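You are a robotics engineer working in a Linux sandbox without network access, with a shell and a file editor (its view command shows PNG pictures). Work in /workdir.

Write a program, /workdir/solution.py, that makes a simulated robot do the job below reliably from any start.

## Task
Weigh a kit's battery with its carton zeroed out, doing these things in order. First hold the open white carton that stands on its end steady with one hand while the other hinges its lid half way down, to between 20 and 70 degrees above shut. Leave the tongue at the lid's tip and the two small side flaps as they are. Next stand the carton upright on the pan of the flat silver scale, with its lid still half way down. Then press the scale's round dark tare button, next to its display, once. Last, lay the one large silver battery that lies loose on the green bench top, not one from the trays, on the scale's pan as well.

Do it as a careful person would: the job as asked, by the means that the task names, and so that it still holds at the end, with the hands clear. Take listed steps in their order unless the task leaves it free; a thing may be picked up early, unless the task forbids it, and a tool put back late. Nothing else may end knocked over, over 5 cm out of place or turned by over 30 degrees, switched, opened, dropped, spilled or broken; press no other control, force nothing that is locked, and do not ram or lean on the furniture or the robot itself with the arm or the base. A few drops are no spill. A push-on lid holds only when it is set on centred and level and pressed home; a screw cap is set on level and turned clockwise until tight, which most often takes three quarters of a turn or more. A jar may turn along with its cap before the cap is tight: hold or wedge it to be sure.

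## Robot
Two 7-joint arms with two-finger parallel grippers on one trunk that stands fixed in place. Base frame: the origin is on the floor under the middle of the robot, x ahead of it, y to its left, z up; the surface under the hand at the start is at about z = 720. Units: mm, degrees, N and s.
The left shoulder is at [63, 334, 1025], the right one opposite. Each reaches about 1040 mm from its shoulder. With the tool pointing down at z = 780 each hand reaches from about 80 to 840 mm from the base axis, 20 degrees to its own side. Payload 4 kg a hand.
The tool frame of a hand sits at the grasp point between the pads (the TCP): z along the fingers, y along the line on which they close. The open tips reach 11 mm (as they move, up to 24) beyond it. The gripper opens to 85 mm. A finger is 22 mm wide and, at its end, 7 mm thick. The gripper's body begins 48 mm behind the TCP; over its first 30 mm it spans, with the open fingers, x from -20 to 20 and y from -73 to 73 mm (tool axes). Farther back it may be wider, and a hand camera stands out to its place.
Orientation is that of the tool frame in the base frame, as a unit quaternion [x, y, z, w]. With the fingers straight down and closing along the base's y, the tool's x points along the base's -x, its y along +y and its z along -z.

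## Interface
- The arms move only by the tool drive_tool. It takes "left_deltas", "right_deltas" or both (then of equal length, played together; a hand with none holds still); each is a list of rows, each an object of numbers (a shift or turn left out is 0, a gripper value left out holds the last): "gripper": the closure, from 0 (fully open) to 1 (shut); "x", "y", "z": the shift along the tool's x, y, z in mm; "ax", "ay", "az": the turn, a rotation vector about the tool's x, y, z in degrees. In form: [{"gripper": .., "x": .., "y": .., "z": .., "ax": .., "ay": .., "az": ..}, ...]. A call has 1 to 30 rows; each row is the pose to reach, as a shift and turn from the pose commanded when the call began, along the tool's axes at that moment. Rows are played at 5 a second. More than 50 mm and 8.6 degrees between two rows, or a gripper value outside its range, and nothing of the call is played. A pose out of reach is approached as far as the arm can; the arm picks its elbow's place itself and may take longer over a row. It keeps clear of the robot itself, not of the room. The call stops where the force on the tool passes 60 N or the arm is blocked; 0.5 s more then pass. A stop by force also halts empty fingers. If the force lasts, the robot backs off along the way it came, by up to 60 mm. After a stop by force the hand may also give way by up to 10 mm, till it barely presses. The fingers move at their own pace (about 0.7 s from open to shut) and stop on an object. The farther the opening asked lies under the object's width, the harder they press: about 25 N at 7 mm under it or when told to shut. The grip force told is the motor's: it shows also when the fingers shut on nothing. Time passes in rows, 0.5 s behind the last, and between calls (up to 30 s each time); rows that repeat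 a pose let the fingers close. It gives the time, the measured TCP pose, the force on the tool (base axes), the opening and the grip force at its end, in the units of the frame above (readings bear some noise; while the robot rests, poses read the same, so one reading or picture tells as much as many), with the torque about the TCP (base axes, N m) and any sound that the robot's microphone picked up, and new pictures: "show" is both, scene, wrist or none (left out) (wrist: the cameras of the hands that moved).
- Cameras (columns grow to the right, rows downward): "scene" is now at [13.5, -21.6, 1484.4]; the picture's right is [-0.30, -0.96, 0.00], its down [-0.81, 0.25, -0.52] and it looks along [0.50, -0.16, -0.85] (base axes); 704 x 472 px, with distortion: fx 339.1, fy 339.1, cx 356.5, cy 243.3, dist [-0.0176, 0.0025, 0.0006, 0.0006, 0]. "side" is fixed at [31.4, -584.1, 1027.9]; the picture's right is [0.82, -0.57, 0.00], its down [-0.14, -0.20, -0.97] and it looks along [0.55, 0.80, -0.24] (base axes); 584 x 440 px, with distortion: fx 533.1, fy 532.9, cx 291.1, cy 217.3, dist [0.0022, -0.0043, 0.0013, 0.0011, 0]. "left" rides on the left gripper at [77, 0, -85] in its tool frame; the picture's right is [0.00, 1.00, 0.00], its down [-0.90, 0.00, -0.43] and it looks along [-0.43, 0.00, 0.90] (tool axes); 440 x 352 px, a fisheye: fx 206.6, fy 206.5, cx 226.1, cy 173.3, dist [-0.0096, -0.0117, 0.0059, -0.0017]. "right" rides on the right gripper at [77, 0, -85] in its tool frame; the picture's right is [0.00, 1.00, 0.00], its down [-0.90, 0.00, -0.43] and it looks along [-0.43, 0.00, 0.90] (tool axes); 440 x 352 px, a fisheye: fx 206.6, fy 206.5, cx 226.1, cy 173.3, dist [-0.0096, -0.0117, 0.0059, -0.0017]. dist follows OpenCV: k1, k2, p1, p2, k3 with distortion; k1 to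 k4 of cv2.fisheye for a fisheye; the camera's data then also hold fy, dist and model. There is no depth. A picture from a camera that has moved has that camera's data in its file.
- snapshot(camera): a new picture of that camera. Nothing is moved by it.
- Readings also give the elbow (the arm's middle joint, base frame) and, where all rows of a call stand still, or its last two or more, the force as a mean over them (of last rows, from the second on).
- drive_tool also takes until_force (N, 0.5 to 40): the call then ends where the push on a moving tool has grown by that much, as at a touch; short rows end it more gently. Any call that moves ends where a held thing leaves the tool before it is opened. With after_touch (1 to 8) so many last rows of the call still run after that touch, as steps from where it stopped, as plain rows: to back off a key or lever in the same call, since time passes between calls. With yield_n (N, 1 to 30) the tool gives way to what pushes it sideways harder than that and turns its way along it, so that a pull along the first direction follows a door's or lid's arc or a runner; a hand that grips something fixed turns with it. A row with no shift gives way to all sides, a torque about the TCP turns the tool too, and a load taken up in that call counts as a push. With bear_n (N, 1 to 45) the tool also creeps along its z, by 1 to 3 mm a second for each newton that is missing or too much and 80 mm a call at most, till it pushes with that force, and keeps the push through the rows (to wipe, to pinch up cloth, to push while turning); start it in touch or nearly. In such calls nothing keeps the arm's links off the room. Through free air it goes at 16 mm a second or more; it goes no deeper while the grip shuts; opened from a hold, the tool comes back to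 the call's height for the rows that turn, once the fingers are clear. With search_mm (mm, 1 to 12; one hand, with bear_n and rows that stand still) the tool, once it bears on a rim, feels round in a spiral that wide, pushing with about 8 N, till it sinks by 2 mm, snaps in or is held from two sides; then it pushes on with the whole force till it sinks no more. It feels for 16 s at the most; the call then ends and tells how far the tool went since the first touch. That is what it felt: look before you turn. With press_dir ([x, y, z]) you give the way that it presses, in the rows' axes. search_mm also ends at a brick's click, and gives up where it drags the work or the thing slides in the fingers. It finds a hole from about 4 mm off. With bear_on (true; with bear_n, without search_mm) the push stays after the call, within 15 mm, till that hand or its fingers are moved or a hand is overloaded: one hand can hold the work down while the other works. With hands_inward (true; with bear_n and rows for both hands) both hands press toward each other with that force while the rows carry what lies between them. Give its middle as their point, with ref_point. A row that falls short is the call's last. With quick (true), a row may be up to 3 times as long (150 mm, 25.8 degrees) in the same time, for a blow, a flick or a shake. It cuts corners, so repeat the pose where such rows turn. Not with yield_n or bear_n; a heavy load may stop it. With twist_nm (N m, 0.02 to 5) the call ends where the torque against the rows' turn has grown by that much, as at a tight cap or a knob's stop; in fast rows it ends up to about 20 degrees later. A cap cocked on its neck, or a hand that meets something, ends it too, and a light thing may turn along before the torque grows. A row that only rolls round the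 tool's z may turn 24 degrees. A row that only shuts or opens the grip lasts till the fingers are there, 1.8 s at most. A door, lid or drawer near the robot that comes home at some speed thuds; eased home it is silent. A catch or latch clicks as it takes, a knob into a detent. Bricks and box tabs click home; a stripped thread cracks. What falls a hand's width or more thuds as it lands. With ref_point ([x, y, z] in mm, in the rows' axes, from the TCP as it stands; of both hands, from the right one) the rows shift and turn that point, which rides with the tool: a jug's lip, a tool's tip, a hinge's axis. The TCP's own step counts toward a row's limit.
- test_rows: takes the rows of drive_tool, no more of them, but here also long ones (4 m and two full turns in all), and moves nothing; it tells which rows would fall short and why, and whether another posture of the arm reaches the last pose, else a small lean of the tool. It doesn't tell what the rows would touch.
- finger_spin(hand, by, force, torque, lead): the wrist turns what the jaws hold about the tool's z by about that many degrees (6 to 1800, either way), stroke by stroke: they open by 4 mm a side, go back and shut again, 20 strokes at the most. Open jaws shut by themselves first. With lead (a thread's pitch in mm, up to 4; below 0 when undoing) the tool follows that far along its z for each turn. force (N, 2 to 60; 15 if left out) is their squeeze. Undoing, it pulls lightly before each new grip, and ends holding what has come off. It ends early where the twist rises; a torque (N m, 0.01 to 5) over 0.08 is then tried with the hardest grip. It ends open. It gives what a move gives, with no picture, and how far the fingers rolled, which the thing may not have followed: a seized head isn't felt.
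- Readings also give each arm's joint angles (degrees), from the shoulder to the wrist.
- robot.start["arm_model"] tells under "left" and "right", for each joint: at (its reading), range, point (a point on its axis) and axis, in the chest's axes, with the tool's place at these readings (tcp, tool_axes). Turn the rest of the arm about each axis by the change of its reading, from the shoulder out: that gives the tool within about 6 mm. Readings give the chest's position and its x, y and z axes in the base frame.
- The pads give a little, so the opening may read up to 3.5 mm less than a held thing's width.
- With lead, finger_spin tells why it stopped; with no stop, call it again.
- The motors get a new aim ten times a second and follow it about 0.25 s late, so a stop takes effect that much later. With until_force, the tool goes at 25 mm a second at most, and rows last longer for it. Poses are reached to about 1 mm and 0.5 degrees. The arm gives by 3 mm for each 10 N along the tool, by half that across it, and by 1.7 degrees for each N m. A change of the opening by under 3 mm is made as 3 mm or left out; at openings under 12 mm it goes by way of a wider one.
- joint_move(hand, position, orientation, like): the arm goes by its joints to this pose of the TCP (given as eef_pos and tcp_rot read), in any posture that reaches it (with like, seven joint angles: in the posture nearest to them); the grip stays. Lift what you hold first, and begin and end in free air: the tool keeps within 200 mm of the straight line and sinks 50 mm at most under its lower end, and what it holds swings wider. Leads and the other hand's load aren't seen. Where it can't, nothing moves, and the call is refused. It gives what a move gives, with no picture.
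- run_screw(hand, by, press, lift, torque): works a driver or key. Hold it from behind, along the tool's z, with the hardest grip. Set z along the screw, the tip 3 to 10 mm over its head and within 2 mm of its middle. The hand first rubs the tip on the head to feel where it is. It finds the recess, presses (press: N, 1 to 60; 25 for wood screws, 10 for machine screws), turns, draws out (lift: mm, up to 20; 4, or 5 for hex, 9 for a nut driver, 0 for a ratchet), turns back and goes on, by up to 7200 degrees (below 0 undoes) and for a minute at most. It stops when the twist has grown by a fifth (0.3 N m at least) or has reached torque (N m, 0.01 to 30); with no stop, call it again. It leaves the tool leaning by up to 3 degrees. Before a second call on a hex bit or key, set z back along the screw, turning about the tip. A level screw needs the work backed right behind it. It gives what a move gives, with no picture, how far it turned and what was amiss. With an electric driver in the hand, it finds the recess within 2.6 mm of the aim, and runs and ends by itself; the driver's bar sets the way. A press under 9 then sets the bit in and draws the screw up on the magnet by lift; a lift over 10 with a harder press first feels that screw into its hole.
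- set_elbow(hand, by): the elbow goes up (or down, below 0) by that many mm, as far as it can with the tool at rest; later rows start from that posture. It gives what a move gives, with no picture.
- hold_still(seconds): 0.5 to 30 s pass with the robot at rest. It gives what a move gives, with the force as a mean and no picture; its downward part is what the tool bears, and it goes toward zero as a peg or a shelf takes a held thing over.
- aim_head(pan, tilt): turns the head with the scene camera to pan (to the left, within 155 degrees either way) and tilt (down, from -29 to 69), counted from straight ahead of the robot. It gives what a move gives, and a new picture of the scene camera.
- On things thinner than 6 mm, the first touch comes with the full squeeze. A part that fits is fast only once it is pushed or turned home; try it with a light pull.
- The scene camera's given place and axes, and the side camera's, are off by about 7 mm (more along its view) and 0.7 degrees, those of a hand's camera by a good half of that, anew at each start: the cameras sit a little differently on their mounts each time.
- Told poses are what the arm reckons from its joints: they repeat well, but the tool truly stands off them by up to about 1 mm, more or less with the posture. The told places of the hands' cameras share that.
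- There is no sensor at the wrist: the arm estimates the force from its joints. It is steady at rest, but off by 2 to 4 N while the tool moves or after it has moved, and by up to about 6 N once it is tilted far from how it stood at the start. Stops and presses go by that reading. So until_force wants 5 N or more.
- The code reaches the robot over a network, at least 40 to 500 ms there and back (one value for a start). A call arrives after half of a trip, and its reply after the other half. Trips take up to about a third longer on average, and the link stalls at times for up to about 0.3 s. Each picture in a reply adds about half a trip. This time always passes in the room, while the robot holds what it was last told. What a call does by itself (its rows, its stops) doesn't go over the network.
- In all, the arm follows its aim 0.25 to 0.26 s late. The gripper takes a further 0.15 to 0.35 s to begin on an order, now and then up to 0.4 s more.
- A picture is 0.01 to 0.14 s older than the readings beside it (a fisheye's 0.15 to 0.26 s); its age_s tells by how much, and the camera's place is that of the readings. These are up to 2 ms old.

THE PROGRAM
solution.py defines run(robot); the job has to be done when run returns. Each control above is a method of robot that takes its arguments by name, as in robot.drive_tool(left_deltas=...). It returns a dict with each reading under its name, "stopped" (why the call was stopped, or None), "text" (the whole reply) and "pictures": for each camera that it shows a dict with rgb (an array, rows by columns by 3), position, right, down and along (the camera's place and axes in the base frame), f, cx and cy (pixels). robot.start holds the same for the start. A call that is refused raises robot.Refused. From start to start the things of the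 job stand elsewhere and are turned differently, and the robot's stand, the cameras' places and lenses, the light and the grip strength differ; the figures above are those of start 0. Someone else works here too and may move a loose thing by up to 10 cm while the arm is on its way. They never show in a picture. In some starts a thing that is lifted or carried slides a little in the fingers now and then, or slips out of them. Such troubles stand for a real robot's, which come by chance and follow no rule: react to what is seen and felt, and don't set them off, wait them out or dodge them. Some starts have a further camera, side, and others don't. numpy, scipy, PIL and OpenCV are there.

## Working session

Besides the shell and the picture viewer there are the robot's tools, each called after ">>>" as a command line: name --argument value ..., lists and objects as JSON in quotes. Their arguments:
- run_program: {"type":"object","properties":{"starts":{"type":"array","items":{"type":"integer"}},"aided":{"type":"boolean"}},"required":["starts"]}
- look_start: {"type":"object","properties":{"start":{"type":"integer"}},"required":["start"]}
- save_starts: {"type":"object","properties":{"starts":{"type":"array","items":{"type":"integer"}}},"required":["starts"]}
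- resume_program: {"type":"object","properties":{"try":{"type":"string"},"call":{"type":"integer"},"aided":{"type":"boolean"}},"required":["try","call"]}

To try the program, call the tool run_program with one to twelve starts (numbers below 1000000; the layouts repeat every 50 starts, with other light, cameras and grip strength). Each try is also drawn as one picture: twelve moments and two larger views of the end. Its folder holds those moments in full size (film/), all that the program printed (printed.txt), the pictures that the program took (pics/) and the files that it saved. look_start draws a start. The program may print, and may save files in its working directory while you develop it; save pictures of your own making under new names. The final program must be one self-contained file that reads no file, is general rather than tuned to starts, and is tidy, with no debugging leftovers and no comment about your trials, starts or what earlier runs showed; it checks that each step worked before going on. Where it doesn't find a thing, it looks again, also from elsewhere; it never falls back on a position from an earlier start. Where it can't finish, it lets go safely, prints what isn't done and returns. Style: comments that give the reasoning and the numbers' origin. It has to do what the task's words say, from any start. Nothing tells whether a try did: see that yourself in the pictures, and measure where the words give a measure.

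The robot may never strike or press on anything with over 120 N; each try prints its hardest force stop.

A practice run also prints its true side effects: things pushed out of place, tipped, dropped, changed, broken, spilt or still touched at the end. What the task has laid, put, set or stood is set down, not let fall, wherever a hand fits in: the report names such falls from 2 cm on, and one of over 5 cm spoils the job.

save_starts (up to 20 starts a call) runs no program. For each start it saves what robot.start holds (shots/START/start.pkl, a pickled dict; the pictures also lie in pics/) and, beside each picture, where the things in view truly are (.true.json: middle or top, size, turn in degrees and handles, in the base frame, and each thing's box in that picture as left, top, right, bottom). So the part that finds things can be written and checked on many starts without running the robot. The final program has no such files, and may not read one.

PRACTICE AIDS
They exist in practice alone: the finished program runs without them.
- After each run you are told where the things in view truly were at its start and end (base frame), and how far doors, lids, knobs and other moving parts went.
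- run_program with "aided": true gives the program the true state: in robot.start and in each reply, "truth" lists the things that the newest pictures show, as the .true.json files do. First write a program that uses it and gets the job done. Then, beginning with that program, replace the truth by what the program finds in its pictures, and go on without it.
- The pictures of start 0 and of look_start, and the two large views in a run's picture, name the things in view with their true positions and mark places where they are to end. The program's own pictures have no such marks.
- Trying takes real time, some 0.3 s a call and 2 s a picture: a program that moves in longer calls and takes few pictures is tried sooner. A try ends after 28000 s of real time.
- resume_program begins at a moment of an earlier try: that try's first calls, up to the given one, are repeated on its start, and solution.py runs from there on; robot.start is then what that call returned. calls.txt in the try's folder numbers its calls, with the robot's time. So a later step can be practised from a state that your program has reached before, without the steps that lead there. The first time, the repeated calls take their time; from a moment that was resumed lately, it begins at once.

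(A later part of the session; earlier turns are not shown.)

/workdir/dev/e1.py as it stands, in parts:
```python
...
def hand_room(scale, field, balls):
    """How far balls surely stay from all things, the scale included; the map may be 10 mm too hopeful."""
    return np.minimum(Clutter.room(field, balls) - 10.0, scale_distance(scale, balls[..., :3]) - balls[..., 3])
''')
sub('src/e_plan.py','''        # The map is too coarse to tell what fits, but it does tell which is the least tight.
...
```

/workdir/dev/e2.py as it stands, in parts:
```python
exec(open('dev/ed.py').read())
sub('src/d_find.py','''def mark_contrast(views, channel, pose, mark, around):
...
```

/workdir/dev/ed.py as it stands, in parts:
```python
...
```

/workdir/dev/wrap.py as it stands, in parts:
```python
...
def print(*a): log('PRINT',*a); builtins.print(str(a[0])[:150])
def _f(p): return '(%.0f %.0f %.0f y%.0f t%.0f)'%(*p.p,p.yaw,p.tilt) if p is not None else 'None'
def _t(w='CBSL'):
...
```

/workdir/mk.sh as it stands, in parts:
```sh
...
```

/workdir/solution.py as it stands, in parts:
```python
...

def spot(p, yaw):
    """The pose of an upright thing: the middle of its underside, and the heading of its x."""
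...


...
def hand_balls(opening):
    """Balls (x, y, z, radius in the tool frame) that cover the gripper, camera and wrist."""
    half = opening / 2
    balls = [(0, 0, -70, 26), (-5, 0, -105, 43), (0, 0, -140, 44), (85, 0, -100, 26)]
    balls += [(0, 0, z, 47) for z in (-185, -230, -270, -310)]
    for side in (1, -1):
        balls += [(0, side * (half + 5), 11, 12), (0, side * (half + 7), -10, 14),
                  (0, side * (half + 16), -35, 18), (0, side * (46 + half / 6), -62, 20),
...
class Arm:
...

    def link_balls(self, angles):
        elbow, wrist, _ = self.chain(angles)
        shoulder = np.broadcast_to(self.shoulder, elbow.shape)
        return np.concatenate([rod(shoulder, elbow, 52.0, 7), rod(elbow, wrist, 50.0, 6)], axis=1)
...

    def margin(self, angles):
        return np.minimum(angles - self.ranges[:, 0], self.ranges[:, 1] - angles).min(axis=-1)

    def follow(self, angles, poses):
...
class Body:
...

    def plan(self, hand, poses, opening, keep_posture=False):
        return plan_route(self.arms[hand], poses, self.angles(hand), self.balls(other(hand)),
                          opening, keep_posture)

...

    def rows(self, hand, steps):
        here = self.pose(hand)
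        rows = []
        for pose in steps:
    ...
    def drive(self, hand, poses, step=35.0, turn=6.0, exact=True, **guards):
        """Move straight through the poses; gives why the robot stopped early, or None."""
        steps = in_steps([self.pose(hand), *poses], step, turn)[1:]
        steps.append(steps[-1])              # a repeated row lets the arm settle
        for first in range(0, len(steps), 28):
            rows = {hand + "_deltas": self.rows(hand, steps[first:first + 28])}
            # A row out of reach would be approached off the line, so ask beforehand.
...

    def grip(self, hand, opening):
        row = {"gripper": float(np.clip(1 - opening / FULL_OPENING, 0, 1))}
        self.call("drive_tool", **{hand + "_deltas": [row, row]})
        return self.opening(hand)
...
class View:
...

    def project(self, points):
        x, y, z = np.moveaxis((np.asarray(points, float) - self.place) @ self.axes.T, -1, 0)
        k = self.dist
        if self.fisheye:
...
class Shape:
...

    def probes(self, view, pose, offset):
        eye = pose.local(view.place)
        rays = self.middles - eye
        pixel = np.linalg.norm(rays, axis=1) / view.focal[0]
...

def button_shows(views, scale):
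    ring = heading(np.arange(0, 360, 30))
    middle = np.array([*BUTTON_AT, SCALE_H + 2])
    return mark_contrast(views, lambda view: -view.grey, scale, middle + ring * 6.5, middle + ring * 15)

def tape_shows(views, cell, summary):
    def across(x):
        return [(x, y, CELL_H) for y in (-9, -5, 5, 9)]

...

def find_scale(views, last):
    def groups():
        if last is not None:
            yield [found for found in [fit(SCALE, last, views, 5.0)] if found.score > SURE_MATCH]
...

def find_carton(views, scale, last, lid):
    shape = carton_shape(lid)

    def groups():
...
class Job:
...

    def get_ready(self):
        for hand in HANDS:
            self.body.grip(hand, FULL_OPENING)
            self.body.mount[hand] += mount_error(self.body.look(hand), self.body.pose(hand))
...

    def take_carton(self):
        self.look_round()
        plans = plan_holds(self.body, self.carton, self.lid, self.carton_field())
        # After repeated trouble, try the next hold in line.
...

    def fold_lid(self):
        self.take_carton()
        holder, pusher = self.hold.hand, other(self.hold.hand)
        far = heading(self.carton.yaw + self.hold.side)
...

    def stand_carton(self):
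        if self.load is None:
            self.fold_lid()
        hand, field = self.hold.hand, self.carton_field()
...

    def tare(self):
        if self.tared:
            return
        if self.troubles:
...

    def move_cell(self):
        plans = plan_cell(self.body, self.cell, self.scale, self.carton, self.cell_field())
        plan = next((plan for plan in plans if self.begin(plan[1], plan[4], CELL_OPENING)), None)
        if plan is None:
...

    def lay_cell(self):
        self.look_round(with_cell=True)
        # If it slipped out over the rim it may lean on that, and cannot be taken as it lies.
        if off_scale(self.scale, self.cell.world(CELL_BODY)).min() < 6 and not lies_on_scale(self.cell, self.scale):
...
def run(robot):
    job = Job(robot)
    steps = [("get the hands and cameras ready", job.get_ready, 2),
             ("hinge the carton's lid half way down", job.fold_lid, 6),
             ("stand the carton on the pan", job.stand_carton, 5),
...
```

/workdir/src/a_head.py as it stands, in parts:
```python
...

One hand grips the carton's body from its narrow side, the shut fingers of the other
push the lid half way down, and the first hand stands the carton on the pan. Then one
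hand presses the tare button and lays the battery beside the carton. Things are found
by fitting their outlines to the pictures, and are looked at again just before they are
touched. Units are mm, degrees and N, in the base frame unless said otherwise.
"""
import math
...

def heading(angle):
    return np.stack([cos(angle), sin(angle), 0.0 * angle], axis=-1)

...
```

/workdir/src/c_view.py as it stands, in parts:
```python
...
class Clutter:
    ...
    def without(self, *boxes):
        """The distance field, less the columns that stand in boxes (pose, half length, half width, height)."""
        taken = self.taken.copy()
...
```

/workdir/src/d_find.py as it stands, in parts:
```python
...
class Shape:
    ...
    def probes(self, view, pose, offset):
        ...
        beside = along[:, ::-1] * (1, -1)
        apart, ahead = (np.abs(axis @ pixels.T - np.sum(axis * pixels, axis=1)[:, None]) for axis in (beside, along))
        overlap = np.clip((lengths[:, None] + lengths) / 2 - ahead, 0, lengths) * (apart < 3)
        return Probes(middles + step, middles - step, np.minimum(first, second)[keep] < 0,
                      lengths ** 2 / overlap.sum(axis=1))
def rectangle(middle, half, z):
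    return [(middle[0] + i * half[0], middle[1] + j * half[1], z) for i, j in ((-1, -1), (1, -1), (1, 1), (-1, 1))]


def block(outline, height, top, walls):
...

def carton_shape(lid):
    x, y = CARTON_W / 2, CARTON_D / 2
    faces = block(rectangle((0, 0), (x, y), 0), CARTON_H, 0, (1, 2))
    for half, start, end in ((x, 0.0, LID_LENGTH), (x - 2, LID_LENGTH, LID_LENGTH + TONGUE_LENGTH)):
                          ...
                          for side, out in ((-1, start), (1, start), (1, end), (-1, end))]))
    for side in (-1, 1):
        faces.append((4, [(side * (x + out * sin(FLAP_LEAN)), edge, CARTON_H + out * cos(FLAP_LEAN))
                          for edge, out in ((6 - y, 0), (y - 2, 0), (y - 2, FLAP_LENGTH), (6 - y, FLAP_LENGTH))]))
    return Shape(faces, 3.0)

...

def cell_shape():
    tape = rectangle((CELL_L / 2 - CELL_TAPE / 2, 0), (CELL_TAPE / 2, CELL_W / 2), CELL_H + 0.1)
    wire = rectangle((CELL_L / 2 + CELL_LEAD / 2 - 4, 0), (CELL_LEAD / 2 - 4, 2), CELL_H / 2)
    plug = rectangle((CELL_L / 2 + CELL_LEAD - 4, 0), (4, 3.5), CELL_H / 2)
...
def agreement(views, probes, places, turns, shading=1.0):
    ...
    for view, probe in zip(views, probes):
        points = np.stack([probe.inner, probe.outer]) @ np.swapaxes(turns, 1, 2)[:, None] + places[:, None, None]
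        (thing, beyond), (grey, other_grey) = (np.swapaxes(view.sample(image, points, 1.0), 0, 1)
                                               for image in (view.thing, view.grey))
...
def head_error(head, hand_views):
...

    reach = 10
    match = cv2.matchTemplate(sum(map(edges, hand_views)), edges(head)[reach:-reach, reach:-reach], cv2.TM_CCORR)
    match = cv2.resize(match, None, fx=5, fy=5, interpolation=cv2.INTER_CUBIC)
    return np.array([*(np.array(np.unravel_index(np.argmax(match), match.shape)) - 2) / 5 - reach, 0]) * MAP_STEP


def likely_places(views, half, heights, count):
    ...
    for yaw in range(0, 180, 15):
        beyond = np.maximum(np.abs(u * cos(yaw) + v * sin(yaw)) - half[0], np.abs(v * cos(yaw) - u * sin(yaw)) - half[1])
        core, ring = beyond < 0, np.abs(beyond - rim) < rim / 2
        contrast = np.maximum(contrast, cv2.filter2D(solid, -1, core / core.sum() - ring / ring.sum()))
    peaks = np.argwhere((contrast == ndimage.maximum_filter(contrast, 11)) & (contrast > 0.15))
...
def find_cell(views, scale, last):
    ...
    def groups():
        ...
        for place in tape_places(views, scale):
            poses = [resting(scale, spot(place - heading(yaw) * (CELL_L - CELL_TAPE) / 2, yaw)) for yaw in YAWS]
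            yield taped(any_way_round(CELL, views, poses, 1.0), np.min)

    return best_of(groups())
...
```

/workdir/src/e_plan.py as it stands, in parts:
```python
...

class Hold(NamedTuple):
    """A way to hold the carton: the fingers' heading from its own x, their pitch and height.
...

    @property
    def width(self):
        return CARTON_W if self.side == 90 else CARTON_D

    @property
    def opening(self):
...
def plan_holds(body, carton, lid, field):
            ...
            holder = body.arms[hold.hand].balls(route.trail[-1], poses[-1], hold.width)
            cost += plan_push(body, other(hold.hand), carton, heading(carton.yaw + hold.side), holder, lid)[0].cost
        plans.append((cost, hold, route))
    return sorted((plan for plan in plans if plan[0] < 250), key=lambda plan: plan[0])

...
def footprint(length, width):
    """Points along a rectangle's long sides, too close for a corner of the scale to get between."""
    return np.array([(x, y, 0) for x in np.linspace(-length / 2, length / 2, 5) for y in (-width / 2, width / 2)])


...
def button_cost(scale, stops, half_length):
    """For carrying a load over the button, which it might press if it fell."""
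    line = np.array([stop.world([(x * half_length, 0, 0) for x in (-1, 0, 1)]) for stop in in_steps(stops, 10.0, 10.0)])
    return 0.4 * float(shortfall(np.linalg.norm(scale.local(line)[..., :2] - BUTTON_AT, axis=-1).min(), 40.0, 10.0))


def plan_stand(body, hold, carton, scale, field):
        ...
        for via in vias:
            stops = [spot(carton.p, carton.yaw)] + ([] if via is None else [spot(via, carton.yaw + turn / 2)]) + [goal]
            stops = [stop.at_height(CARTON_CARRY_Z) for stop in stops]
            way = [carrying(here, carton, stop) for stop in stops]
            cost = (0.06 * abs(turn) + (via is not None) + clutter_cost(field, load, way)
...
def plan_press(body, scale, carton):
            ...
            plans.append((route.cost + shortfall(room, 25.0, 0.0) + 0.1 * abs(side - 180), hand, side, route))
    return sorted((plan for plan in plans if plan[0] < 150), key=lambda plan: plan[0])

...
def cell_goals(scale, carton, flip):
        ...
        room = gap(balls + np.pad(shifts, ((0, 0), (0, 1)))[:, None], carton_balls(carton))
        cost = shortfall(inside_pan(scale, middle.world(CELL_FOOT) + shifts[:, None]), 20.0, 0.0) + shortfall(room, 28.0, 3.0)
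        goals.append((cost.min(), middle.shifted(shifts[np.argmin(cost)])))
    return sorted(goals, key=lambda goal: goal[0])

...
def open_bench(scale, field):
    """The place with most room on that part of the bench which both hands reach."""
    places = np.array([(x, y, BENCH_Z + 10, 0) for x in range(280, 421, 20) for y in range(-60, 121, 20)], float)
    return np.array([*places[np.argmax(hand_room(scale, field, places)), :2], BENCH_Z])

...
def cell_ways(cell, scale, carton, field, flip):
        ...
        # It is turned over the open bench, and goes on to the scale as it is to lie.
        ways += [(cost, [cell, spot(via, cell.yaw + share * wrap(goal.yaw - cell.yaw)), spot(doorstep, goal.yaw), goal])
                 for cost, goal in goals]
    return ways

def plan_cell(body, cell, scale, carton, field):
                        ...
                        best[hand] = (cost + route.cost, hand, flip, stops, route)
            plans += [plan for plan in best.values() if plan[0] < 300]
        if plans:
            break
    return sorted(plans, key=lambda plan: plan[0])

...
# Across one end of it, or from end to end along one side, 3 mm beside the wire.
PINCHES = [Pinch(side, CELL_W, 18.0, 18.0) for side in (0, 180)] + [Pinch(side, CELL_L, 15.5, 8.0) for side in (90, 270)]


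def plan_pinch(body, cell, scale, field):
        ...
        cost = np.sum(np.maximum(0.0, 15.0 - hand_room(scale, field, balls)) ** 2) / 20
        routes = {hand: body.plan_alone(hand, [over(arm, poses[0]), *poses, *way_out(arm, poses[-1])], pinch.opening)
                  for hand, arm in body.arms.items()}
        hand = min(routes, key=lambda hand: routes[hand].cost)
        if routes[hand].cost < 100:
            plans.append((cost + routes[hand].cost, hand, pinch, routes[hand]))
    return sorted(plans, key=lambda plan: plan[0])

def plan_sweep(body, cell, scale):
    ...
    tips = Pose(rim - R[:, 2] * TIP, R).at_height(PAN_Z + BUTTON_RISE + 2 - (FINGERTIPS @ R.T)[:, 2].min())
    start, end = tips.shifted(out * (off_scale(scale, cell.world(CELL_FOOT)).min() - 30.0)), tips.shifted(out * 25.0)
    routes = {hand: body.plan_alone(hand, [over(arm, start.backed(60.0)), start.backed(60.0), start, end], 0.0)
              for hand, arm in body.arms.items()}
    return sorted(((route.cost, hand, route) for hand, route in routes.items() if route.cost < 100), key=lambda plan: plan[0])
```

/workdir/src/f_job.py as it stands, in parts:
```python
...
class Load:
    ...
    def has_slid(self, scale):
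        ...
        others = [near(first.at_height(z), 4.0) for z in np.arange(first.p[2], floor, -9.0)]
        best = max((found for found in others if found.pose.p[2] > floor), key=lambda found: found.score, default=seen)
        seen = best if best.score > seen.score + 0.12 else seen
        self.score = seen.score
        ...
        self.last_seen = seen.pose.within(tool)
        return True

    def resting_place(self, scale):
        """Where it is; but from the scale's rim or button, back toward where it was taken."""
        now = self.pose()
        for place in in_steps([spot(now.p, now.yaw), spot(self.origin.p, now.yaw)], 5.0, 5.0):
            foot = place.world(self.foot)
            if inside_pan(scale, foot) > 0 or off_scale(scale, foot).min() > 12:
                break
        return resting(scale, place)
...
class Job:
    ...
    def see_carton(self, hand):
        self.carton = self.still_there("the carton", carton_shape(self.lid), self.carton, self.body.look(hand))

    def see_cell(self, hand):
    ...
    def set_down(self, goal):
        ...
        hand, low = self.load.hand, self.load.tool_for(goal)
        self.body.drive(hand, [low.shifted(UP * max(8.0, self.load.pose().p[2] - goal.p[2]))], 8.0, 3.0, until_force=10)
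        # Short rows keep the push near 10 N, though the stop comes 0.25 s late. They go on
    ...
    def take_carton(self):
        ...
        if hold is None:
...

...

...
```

```bash
cd /workdir && cp -r src dev/src_018 && cat > dev/e3.py <<'EOF'
exec(open('dev/ed.py').read())
A,B,C,D,E,F=('src/'+n+'.py' for n in 'a_head b_arm c_view d_find e_plan f_job'.split())
sub(A,'''
    @property
    def tilt(self):
        return math.degrees(math.acos(min(1.0, self.R[2, 2])))
''','')
sub(A,'''def heading(angle):
''','''def azimuth_of(v):
    return math.degrees(math.atan2(v[1], v[0]))


def heading(angle):
''')
sub(A,'''One hand grips the carton's body from its narrow side, the shut fingers of the other
push the lid half way down, and the first hand stands the carton on the pan. Then one
hand presses the tare button and lays the battery beside the carton. Things are found
by fitting their outlines to the pictures, and are looked at again just before they are
touched. Units are mm, degrees and N, in the base frame unless said otherwise.
''','''One hand grips the carton's body, the shut fingers of the other push the lid half way
down, and the first hand stands the carton on the pan. Then the tare button is pressed
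and the battery is laid beside the carton. Things are found by fitting their outlines to
the pictures, and are looked at again just before they are touched and while they are
carried. Ways are chosen by a cost, which adds up how near they come to the joints' limits,
to the other arm and to the things around. The battery is called the cell here.
Units are mm, degrees and N, in the base frame unless said otherwise.
''')
sub(C,'''"""The distance field, less the columns that stand in boxes (pose, half length, half width, height)."""''',
      '''"""The distance field, less what stands in these boxes (pose, half length, half width, height)."""''')
sub(D,'''        apart, ahead = (np.abs(axis @ pixels.T - np.sum(axis * pixels, axis=1)[:, None]) for axis in (beside, along))
''','''        apart, ahead = (np.abs(axis @ pixels.T - np.sum(axis * pixels, axis=1)[:, None])
                        for axis in (beside, along))
''')
sub(D,'''    return [(middle[0] + i * half[0], middle[1] + j * half[1], z) for i, j in ((-1, -1), (1, -1), (1, 1), (-1, 1))]
''','''    return [(middle[0] + i * half[0], middle[1] + j * half[1], z)
            for i, j in ((-1, -1), (1, -1), (1, 1), (-1, 1))]
''')
sub(D,'''    for side in (-1, 1):
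        faces.append((4, [(side * (x + out * sin(FLAP_LEAN)), edge, CARTON_H + out * cos(FLAP_LEAN))
                          for edge, out in ((6 - y, 0), (y - 2, 0), (y - 2, FLAP_LENGTH), (6 - y, FLAP_LENGTH))]))
''','''    flap = ((6 - y, 0), (y - 2, 0), (y - 2, FLAP_LENGTH), (6 - y, FLAP_LENGTH))
    for side in (-1, 1):
        faces.append((4, [(side * (x + out * sin(FLAP_LEAN)), edge, CARTON_H + out * cos(FLAP_LEAN))
                          for edge, out in flap]))
''')
sub(D,'''def carton_shape(lid):
''','''def carton_shape(lid):
    """Body, lid with tongue, and side flaps; x runs along the hinge, which lies on the side of +y."""
''')
sub(D,'''def cell_shape():
''','''def cell_shape():
    """Body, tape, wire and plug; x points to the plug."""
''')
sub(D,'''        points = np.stack([probe.inner, probe.outer]) @ np.swapaxes(turns, 1, 2)[:, None] + places[:, None, None]
''','''        pairs = np.stack([probe.inner, probe.outer])
        points = pairs @ np.swapaxes(turns, 1, 2)[:, None] + places[:, None, None]
''')
sub(D,'''    reach = 10
    match = cv2.matchTemplate(sum(map(edges, hand_views)), edges(head)[reach:-reach, reach:-reach], cv2.TM_CCORR)
    match = cv2.resize(match, None, fx=5, fy=5, interpolation=cv2.INTER_CUBIC)
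    return np.array([*(np.array(np.unravel_index(np.argmax(match), match.shape)) - 2) / 5 - reach, 0]) * MAP_STEP
''','''    reach = 10       # steps of the map, so 40 mm; the peak is then read to a fifth of a step
    middle = edges(head)[reach:-reach, reach:-reach]
    likeness = cv2.matchTemplate(sum(map(edges, hand_views)), middle, cv2.TM_CCORR)
    likeness = cv2.resize(likeness, None, fx=5, fy=5, interpolation=cv2.INTER_CUBIC)
    peak = np.array(np.unravel_index(np.argmax(likeness), likeness.shape))
    return np.array([*((peak - 2) / 5 - reach), 0]) * MAP_STEP
''')
sub(D,'''        beyond = np.maximum(np.abs(u * cos(yaw) + v * sin(yaw)) - half[0], np.abs(v * cos(yaw) - u * sin(yaw)) - half[1])
''','''        beyond = np.maximum(np.abs(u * cos(yaw) + v * sin(yaw)) - half[0],
                            np.abs(v * cos(yaw) - u * sin(yaw)) - half[1])
''')
sub(D,'''            poses = [resting(scale, spot(place - heading(yaw) * (CELL_L - CELL_TAPE) / 2, yaw)) for yaw in YAWS]
''','''            poses = [resting(scale, spot(place - heading(yaw) * (CELL_L - CELL_TAPE) / 2, yaw))
                     for yaw in YAWS]
''')
sub(E,'''            cost += plan_push(body, other(hold.hand), carton, heading(carton.yaw + hold.side), holder, lid)[0].cost
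''','''            far = heading(carton.yaw + hold.side)
            cost += plan_push(body, other(hold.hand), carton, far, holder, lid)[0].cost
''')
sub(E,'''    return np.array([(x, y, 0) for x in np.linspace(-length / 2, length / 2, 5) for y in (-width / 2, width / 2)])
''','''    return np.array([(x, y, 0) for x in np.linspace(-length, length, 5) for y in (-width, width)]) / 2
''')
sub(E,'''    line = np.array([stop.world([(x * half_length, 0, 0) for x in (-1, 0, 1)]) for stop in in_steps(stops, 10.0, 10.0)])
    return 0.4 * float(shortfall(np.linalg.norm(scale.local(line)[..., :2] - BUTTON_AT, axis=-1).min(), 40.0, 10.0))
''','''    line = [(x, 0, 0) for x in (-half_length, 0, half_length)]
    passing = scale.local([stop.world(line) for stop in in_steps(stops, 10.0, 10.0)])
    return 0.4 * float(shortfall(np.linalg.norm(passing[..., :2] - BUTTON_AT, axis=-1).min(), 40.0, 10.0))
''')
sub(E,'''            stops = [spot(carton.p, carton.yaw)] + ([] if via is None else [spot(via, carton.yaw + turn / 2)]) + [goal]
            stops = [stop.at_height(CARTON_CARRY_Z) for stop in stops]
''','''            between = [] if via is None else [spot(via, carton.yaw + turn / 2)]
            stops = [stop.at_height(CARTON_CARRY_Z) for stop in (spot(carton.p, carton.yaw), *between, goal)]
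''')
sub(E,'''        cost = shortfall(inside_pan(scale, middle.world(CELL_FOOT) + shifts[:, None]), 20.0, 0.0) + shortfall(room, 28.0, 3.0)
''','''        inside = inside_pan(scale, middle.world(CELL_FOOT) + shifts[:, None])
        cost = shortfall(inside, 20.0, 0.0) + shortfall(room, 28.0, 3.0)
''')
sub(E,'''    places = np.array([(x, y, BENCH_Z + 10, 0) for x in range(280, 421, 20) for y in range(-60, 121, 20)], float)
''','''    places = np.array([(x, y, BENCH_Z + 10, 0) for x in range(280, 421, 20) for y in range(-60, 121, 20)])
''')
sub(E,'''    return np.minimum(Clutter.room(field, balls) - 10.0, scale_distance(scale, balls[..., :3]) - balls[..., 3])
''','''    from_scale = scale_distance(scale, balls[..., :3]) - balls[..., 3]
    return np.minimum(Clutter.room(field, balls) - 10.0, from_scale)
''')
sub(E,'''        ways += [(cost, [cell, spot(via, cell.yaw + share * wrap(goal.yaw - cell.yaw)), spot(doorstep, goal.yaw), goal])
                 for cost, goal in goals]
''','''        for cost, goal in goals:
            between = spot(via, cell.yaw + share * wrap(goal.yaw - cell.yaw))
            ways.append((cost, [cell, between, spot(doorstep, goal.yaw), goal]))
''')
sub(E,'''PINCHES = [Pinch(side, CELL_W, 18.0, 18.0) for side in (0, 180)] + [Pinch(side, CELL_L, 15.5, 8.0) for side in (90, 270)]
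''','''PINCHES = ([Pinch(side, CELL_W, 18.0, 18.0) for side in (0, 180)]
           + [Pinch(side, CELL_L, 15.5, 8.0) for side in (90, 270)])
''')
sub(E,'''        routes = {hand: body.plan_alone(hand, [over(arm, poses[0]), *poses, *way_out(arm, poses[-1])], pinch.opening)
                  for hand, arm in body.arms.items()}
''','''        ways = {hand: [over(arm, poses[0]), *poses, *way_out(arm, poses[-1])] for hand, arm in body.arms.items()}
        routes = {hand: body.plan_alone(hand, way, pinch.opening) for hand, way in ways.items()}
'''.replace("{hand: [over(arm, poses[0]), *poses, *way_out(arm, poses[-1])] for hand","{hand: [over(arm, poses[0]), *poses, *way_out(arm, poses[-1])]\n                for hand"))
sub(E,'''    start, end = tips.shifted(out * (off_scale(scale, cell.world(CELL_FOOT)).min() - 30.0)), tips.shifted(out * 25.0)
    routes = {hand: body.plan_alone(hand, [over(arm, start.backed(60.0)), start.backed(60.0), start, end], 0.0)
              for hand, arm in body.arms.items()}
    return sorted(((route.cost, hand, route) for hand, route in routes.items() if route.cost < 100), key=lambda plan: plan[0])
''','''    start = tips.shifted(out * (off_scale(scale, cell.world(CELL_FOOT)).min() - 30.0))
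    way = [start.backed(60.0), start, tips.shifted(out * 25.0)]
    routes = {hand: body.plan_alone(hand, [over(arm, way[0]), *way], 0.0) for hand, arm in body.arms.items()}
    return cheapest_first([(route.cost, hand, route) for hand, route in routes.items()], 100)
''')
sub(E,'''class Hold(NamedTuple):''','''def cheapest_first(plans, most=math.inf):
    """Those of the plans (cost, ...) that cost less than this, in order."""
    return sorted((plan for plan in plans if plan[0] < most), key=lambda plan: plan[0])


class Hold(NamedTuple):''')
sub(E,"    return sorted((plan for plan in plans if plan[0] < 250), key=lambda plan: plan[0])","    return cheapest_first(plans, 250)")
sub(E,"    return sorted((plan for plan in plans if plan[0] < 150), key=lambda plan: plan[0])","    return cheapest_first(plans, 150)")
sub(E,"    return sorted(goals, key=lambda goal: goal[0])","    return cheapest_first(goals)")
sub(E,'''            plans += [plan for plan in best.values() if plan[0] < 300]
        if plans:
            break
    return sorted(plans, key=lambda plan: plan[0])''','''            plans += cheapest_first(best.values(), 300)
        if plans:
            break
    return cheapest_first(plans)''')
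sub(E,'''routes[hand]))
    return sorted(plans, key=lambda plan: plan[0])''','''routes[hand]))
    return cheapest_first(plans)''')
sub(F,'''        best = max((found for found in others if found.pose.p[2] > floor), key=lambda found: found.score, default=seen)
''','''        possible = [found for found in others if found.pose.p[2] > floor]
        best = max(possible, key=lambda found: found.score, default=seen)
''')
sub(F,'''        self.carton = self.still_there("the carton", carton_shape(self.lid), self.carton, self.body.look(hand))
''','''        shape = carton_shape(self.lid)
        self.carton = self.still_there("the carton", shape, self.carton, self.body.look(hand))
''')
sub(F,'''        self.body.drive(hand, [low.shifted(UP * max(8.0, self.load.pose().p[2] - goal.p[2]))], 8.0, 3.0, until_force=10)
''','''        height = max(8.0, self.load.pose().p[2] - goal.p[2])
        self.body.drive(hand, [low.shifted(UP * height)], 8.0, 3.0, until_force=10)
''')
sub(F,'''        skip = min(self.troubles // 2, len(plans) - 1)
        hold = next((hold for _, hold, route in plans[skip:] if self.begin(hold.hand, route, hold.opening)), None)
''','''        plans = plans[min(self.troubles // 2, len(plans) - 1):]
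        hold = next((hold for _, hold, route in plans if self.begin(hold.hand, route, hold.opening)), None)
''')
sub(F,'''        azimuth = math.degrees(math.atan2(tool.R[1, 2], tool.R[0, 2]))
        self.carton = spot(self.carton.p - closing * closing.dot(self.carton.p - tool.p), azimuth - hold.side)
''','''        centred = self.carton.p - closing * closing.dot(self.carton.p - tool.p)
        self.carton = spot(centred, azimuth_of(tool.R[:, 2]) - hold.side)
''')
sub(F,'''        self.load = Load(self.body, self.hold.hand, carton_shape(self.lid), CARTON_FOOT, self.carton, self.hold.opening)
''','''        shape = carton_shape(self.lid)
        self.load = Load(self.body, self.hold.hand, shape, CARTON_FOOT, self.carton, self.hold.opening)
''')
sub(F,'''            route, lean, slant = plan_push(self.body, pusher, self.carton, far, self.body.balls(holder), self.lid)
''','''            holding_arm = self.body.balls(holder)
            route, lean, slant = plan_push(self.body, pusher, self.carton, far, holding_arm, self.lid)
''')
sub(F,'''            self.body.move(pusher, [self.body.pose(pusher).backed(60.0), way_in[0]] if met else way_back, 25.0)
''','''            if met:
                way_back = [self.body.pose(pusher).backed(60.0), way_in[0]]
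            self.body.move(pusher, way_back, 25.0)
''')
sub(F,'''            # After a small slide it goes on as it now hangs; after a long one the fingers are too near the lid.
''','''            # After a small slide it goes on as it now hangs; after 15 mm the fingers near the lid.
''')
sub(F,'''        hand, side = next(((hand, side) for _, hand, side, route in plans if self.begin(hand, route, 0.0)), (None, 0))
        if hand is None:
            raise Trouble("no hand has a way to the tare button")
''','''        for _, hand, side, route in plans:
            if self.begin(hand, route, 0.0):
                break
        else:
            raise Trouble("no hand has a way to the tare button")
'''.replace("in plans:","in plan_press(self.body, self.scale, self.carton):"))
sub(F,'''        plans = plan_press(self.body, self.scale, self.carton)
''','')
sub(F,'''        rows = self.body.rows(hand, [press.shifted(-UP * depth) for depth in range(-6, 11, 2)]) + [{"z": -6}, {"z": -14}]
''','''        rows = self.body.rows(hand, [press.shifted(-UP * depth) for depth in range(-6, 11, 2)])
        rows += [{"z": -6}, {"z": -14}]
''')
sub(F,'''        change = np.abs(display_picture(self.body.look(hand), self.scale) - display_picture(before, self.scale))
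''','''        after = self.body.look(hand)
        change = np.abs(display_picture(after, self.scale) - display_picture(before, self.scale))
''')
sub(F,'''        plans = plan_sweep(self.body, self.cell, self.scale)
        hand, route = next(((hand, route) for _, hand, route in plans if self.begin(hand, route, 0.0)), (None, None))
        if hand is None:
            raise''','''        """Push the battery off the scale's rim with the shut fingers."""
        for _, hand, route in plan_sweep(self.body, self.cell, self.scale):
            if self.begin(hand, route, 0.0):
                break
        else:
            raise''')
sub(F,'''        hold = next((hold for _, hold, route in plans if self.begin(hold.hand, route, hold.opening)), None)
        if hold is None:
''','''        for _, hold, route in plans:
            if self.begin(hold.hand, route, hold.opening):
                break
        else:
''')
sub(F,'''        plans = plans[min(self.troubles // 2, len(plans) - 1):]
        for _, hold, route in plans:
''','''        for _, hold, route in plans[min(self.troubles // 2, len(plans) - 1):]:
''')
sub(F,'''        plans = plans[min(self.cramped // 2, len(plans) - 1):]
        plan = next((plan for plan in plans if self.begin(plan[1], plan[3], plan[2].opening)), None)
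        if plan is None:
            raise Trouble("no hand has a way to the battery")
        _, hand, pinch, _ = plan
''','''        for _, hand, pinch, route in plans[min(self.cramped // 2, len(plans) - 1):]:
            if self.begin(hand, route, pinch.opening):
                break
        else:
            raise Trouble("no hand has a way to the battery")
''')
sub(F,'''        plan = next((plan for plan in plans if self.begin(plan[1], plan[4], CELL_OPENING)), None)
        if plan is None:
            raise Trouble("no hand has a way to the battery")
        _, hand, flip, stops, _ = plan
''','''        for _, hand, flip, stops, route in plans:
            if self.begin(hand, route, CELL_OPENING):
                break
        else:
            raise Trouble("no hand has a way to the battery")
''')
sub(F,'''        held = spot(tool.p + along * along.dot(self.cell.p - tool.p), math.degrees(math.atan2(along[1], along[0])) - flip)
''','''        held = spot(tool.p + along * along.dot(self.cell.p - tool.p), azimuth_of(along) - flip)
''')
sub(F,'''        if off_scale(self.scale, self.cell.world(CELL_BODY)).min() < 6 and not lies_on_scale(self.cell, self.scale):
''','''        at_rim = off_scale(self.scale, self.cell.world(CELL_BODY)).min() < 6
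        if at_rim and not lies_on_scale(self.cell, self.scale):
''')
sub(F,'''            free = not self.cramped and any(has_room(self.cell, flip, self.scale, self.cell_field()) for flip in FLIPS)
''','''            field = self.cell_field()
            free = not self.cramped and any(has_room(self.cell, flip, self.scale, field) for flip in FLIPS)
''')
sub(F,'''            try:
                step()
                return True
            except Trouble as trouble:
                print(f"Trouble: {trouble}.")
            try:
                self.let_go()
            except Trouble as trouble:
''','''            # Whatever went wrong, the robot is not to be left holding things.
            try:
                step()
                return True
            except Exception as trouble:
                print(f"Trouble: {trouble}.")
            try:
                self.let_go()
            except Exception as trouble:
''')
sub('dev/wrap.py',"def _f(p):","Pose.tilt=property(lambda self: math.degrees(math.acos(min(1.0, self.R[2, 2]))))\ndef _f(p):")
EOF
python dev/e3.py && ./mk.sh && python dev/lint.py; awk 'length>110 {print FILENAME":"FNR": "$0}' src/*.py; cat dev/wrap.py
```

```text
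unused def run
1889 lines 91109 chars


# ---- dev instrumentation
import pickle, traceback, builtins
LOG=[]; SHOTS=[]; TRUTH={}; NOW=[0]
def log(*a): LOG.append('%5.0f '%NOW[0]+' '.join(map(str,a)))
def print(*a): log('PRINT',*a); builtins.print(str(a[0])[:150])
Pose.tilt=property(lambda self: math.degrees(math.acos(min(1.0, self.R[2, 2]))))
def _f(p): return '(%.0f %.0f %.0f y%.0f t%.0f)'%(*p.p,p.yaw,p.tilt) if p is not None else 'None'
def _t(w='CBSL'):
    o=[]
    for k,n in (('bar-marked carton','C'),('large battery','B'),('packing scale','S')):
        if k in TRUTH and n in w:
            t=TRUTH[k]; c=np.array(t['centre'],float)
            if n=='B': c=c-heading(t['yaw'])*16
            o.append('%s(%.0f %.0f %.0f y%.0f t%.0f)'%(n,c[0],c[1],t['foot_top_z'][0],t['yaw']+90*(n=='S'),t['tilt']))
    if 'bar-marked carton lid' in TRUTH and 'L' in w: o.append('lid %.0f'%TRUTH['bar-marked carton lid']['now'])
    return ' '.join(o)
_call=Body.call
def call(self,control,**kw):
    import sys
    try: r=_call(self,control,**kw)
    except Refusal as e: log('REFUSED',e); raise
    NOW[0]=r.get('time_s',NOW[0])
    for t in r.get('truth') or []: TRUTH[t['name']]=t
    if control=='test_rows' and 'every row is in reach' not in r['text']: log('SHORT',r['text'][:200])
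    if r.get('stopped') or r.get('heard'): log('   stop',str(r.get('stopped'))[:75],r.get('heard'),*[(h,np.round(r[h+'_eef_pos'][2],1),np.round(r[h+'_ft_force'][2])) for h in HANDS if h+'_deltas' in kw])
    if control in('drive_tool','joint_move'):
        for h in HANDS:
            tr=true_room(placed(hand_balls(self.opening(h)),self.pose(h))); CLOSE[0]=min(CLOSE[0],(*tr,h,round(NOW[0])))
    if control=='snapshot':
        q=dict(r['pictures'][kw['camera']]); q['rgb']=cv2.imencode('.png',np.asarray(q['rgb']))[1]
        fr=sys._getframe(2)
        SHOTS.append(dict(tag=fr.f_code.co_name,cam=kw['camera'],pic=q,truth=dict(TRUTH),mount={h:m.copy() for h,m in self.mount.items()},t=NOW[0],state={k:v for k,v in self.state.items() if k not in('pictures','truth','text','arm_model')}))
    return r
Body.call=call
def _wrap(name,show):
    f=globals()[name]
    def g(*a,**k):
        r=f(*a,**k); log(name,show(r,*a)); return r
    globals()[name]=g
_wrap('mount_error',lambda r,*a:r.round(1))
for _n,_w in(('find_scale','S'),('find_carton','C'),('find_cell','B')): _wrap(_n,lambda r,*a,w=_w:f'#{len(SHOTS)-1} '+_f(r)+' '+_t(w))
_hs=Load.has_slid
def hs(self,scale):
    ex=self.pose(); r=_hs(self,scale); log('slid' if r else 'held',f'#{len(SHOTS)-1}',_f(self.pose()),'%.2f'%self.score,('exp '+_f(ex)) if r else '',_t('B' if self.shape is CELL else 'CS')); return r
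Load.has_slid=hs
_li=Load.__init__
def li(self,*a):
    _li(self,*a); log('load',f'#{len(SHOTS)-1}',_f(self.pose()),'%.2f'%self.score,'off',self.truly.p.round(1),'%.1f'%self.truly.yaw,_t('B' if self.shape is CELL else 'C'))
Load.__init__=li
_hr=has_room
def has_room(cell,flip,scale,field):
    r=_hr(cell,flip,scale,field); b=placed(hand_balls(CELL_OPENING),cell_grasp(cell,flip)); log('room',flip,r,round(float(Clutter.room(field,b).min())),true_room(b)); return r
OBST=('rubber stamp','clear kit tub','kit tub lid','sealed kit carton','ink pad','parts scoop','tape dispenser')
def true_room(balls):
    best=(999,'')
    for t in TRUTH.values():
        if t.get('size') and len(t['size'])==3 and 'centre' in t and not any(w in t['name'] for w in('bar-marked','large battery','packing scale','lot card')):
            P=spot(t['centre'],t.get('yaw') or 0); d=(np.linalg.norm(np.maximum(np.abs(P.local(balls[...,:3]))-np.array(t['size'])/2,0),axis=-1)-balls[...,3]).min()
            best=min(best,(round(float(d)),t['name']))
    return best
CLOSE=[(999,)]
_wrap('display_picture',lambda r,*a:DISP.append(r) or (round(float(np.mean(np.abs(DISP[-1]-DISP[-2])>0.3)),3) if len(DISP)%2==0 else ''))
DISP=[]
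_wrap('plan_pinch',lambda r,*a:[(round(p[0]),p[1],p[2].side,round(p[3].cost)) for p in r])
_wrap('lid_angle',lambda r,*a:f'#{len(SHOTS)-1} {r} '+_t('L'))
_wrap('plan_holds',lambda r,*a:[(round(p[0]),*p[1],round(p[2].cost)) for p in r[:3]])
_wrap('plan_stand',lambda r,*a:' '.join(map(_f,r)))
_wrap('plan_press',lambda r,*a:[(round(p[0]),p[1],p[2]) for p in r[:2]])
_wrap('plan_cell',lambda r,*a:[(round(p[0]),p[1],p[2],round(p[4].cost)) for p in r]+list(map(_f,r[0][3] if r else [])))
_st=Job.still_there
def st(self,name,shape,pose,view):
    f=fit(shape,pose,[view],4.0); log('still',f'#{len(SHOTS)-1}',name[4:],_f(f.pose),'%.2f was'%match(shape,f.pose,[view]).score,_f(pose),_t(name[4].upper())); return _st(self,name,shape,pose,view)
Job.still_there=st
for _n in('regrip_carton','draw_cell_out','sweep_rim','let_go','set_down'):
    def _mk(n,f):
        def g(self,*a):
            log('>',n,*map(_f,a)); r=f(self,*a); log('<',n); return r
        return g
    setattr(Job,_n,_mk(_n,getattr(Job,_n)))
_run=run
def run(robot):
    try: _run(robot)
    finally:
        log('END',_t(),'closest',CLOSE[0]); pickle.dump(SHOTS,open('shots.pkl','wb')); open('log.txt','w').write('\n'.join(LOG)+'\n')
```

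```bash
cd /workdir && cat > dev/e4.py <<'EOF'
exec(open('dev/ed.py').read())
A,B,C,D,E,F=('src/'+n+'.py' for n in 'a_head b_arm c_view d_find e_plan f_job'.split())
sub(A,'''def spot(p, yaw):''','''def spot(p, yaw):''')
sub(B,'''    """Balls (x, y, z, radius in the tool frame) that cover the gripper, camera and wrist."""
    half = opening / 2
''','''    """Balls (x, y, z, radius in the tool frame) that cover the gripper, camera and wrist.

    The sizes are those of the robot's description, and farther back those that its pictures show.
    """
    half = opening / 2
''')
sub(B,'''    def link_balls(self, angles):
''','''    def link_balls(self, angles):
        """Balls over the upper arm and forearm, which are about 100 thick; the seventh is the elbow."""
''')
sub(B,'''    def margin(self, angles):
''','''    def margin(self, angles):
        """How many degrees the tightest joint is from the end of its range."""
''')
sub(B,'''    def rows(self, hand, steps):
''','''    def rows(self, hand, steps):
        """Poses as rows for drive_tool, which counts them from where the tool stands."""
''')
sub(B,'''        """Move straight through the poses; gives why the robot stopped early, or None."""
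''','''        """Move straight through the poses; gives why the robot stopped early, or None.

        A call takes 30 rows of up to 50 mm and 8.6 degrees; steps and counts stay under that.
        """
''')
sub(B,'''    def grip(self, hand, opening):
''','''    def grip(self, hand, opening):
        """Ask for an opening; gives the one reached."""
''')
sub(B,'''    def plan(self, hand, poses, opening, keep_posture=False):
''','''    def plan(self, hand, poses, opening, keep_posture=False):
        """A route for a hand, with the other where it is now."""
''')
sub(C,'''    def project(self, points):
''','''    def project(self, points):
        """Pixels for points in space, by OpenCV's two lens models."""
''')
sub(D,'''    def probes(self, view, pose, offset):
''','''    def probes(self, view, pose, offset):
        """Probes that stand this many mm off each edge that the view should show."""
''')
sub(D,'''def button_shows(views, scale):
''','''def button_shows(views, scale):
    """How much darker the button's place is than the silver around it, as a logarithm."""
''')
sub(D,'''def tape_shows(views, cell, summary):
''','''def tape_shows(views, cell, summary):
    """How much yellower the tape's place is than the battery's body, as a logarithm."""
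''')
sub(D,'''def find_scale(views, last):
''','''def find_scale(views, last):
    """The scale's pose; where it was last seen is tried first."""
''')
sub(D,'''def find_carton(views, scale, last, lid):
''','''def find_carton(views, scale, last, lid):
    """The standing carton's pose; the lid tells its back from its front."""
''')
sub(E,'''class Hold(NamedTuple):''','''class Hold(NamedTuple):''')
sub(E,'''    """Those of the plans (cost, ...) that cost less than this, in order."""
''','''    """Those of the plans (cost, ...) that cost less than this, in order.

    One margin used up costs 100; the more costs a plan adds up, the more it is allowed.
    """
''')
sub(F,'''    def get_ready(self):
''','''    def get_ready(self):
        """Open the hands, gauge their cameras by the fingers, and turn the head to the bench's middle."""
''')
sub(F,'''    def take_carton(self):
''','''    def take_carton(self):
        """Take hold of the carton where it stands."""
''')
sub(F,'''    def fold_lid(self):
''','''    def fold_lid(self):
        """Hold the carton, push the lid down with the other hand, and measure where it stays."""
''')
sub(F,'''    def stand_carton(self):
''','''    def stand_carton(self):
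        """Carry the carton to the pan, stand it there, and see that it stands with its lid as it was."""
''')
sub(F,'''    def tare(self):
''','''    def tare(self):
        """Press the button once, with nothing but the carton on the pan."""
''')
sub(F,'''    def move_cell(self):
''','''    def move_cell(self):
        """Take the battery, carry it along the best way and lay it down."""
''')
sub(F,'''    def lay_cell(self):
''','''    def lay_cell(self):
        """Get the battery on to the pan from wherever it lies, and check the carton once more."""
''')
sub(F,'''    job = Job(robot)
''','''    job = Job(robot)
    # Each step with its number of tries; most for the battery, which is the easiest to move or lose.
''')
EOF
python dev/e4.py && ./mk.sh && python dev/lint.py; awk 'length>110 {print FILENAME":"FNR": "$0}' src/*.py; grep -n "^# ----" -B3 -A1 solution.py | cat -A | cut -c1-60 | head -60; tail -c 300 solution.py | cat -A | tail -3
```

```text
unused def run
1917 lines 93014 chars
45-    """A step did not work; the message says what was see
46-$
47-$
48:# -------------------------------------------------------
49-$
--$
145-    return out$
146-$
147-$
148:# ------------------------------------------------------
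149-$
--$
499-    return HANDS[1 - HANDS.index(hand)]$
500-$
501-$
502:# ------------------------------------------------------
503-$
--$
611-        return np.where(beyond > 0, np.hypot(np.maximum(
612-$
613-$
614:# ------------------------------------------------------
615-$
--$
992-    return float(max((rough - 1, rough, rough + 1), key=
993-$
994-$
995:# ------------------------------------------------------
996-$
--$
1424-    return cheapest_first([(route.cost, hand, route) fo
1425-$
1426-$
1427:# -----------------------------------------------------
1428-$
            return$
    print(f"Done: the carton stands on the pan with its lid at about {job.lid:.0f} degrees, "$
          "the scale is tared and the battery lies on the pan.")$
```

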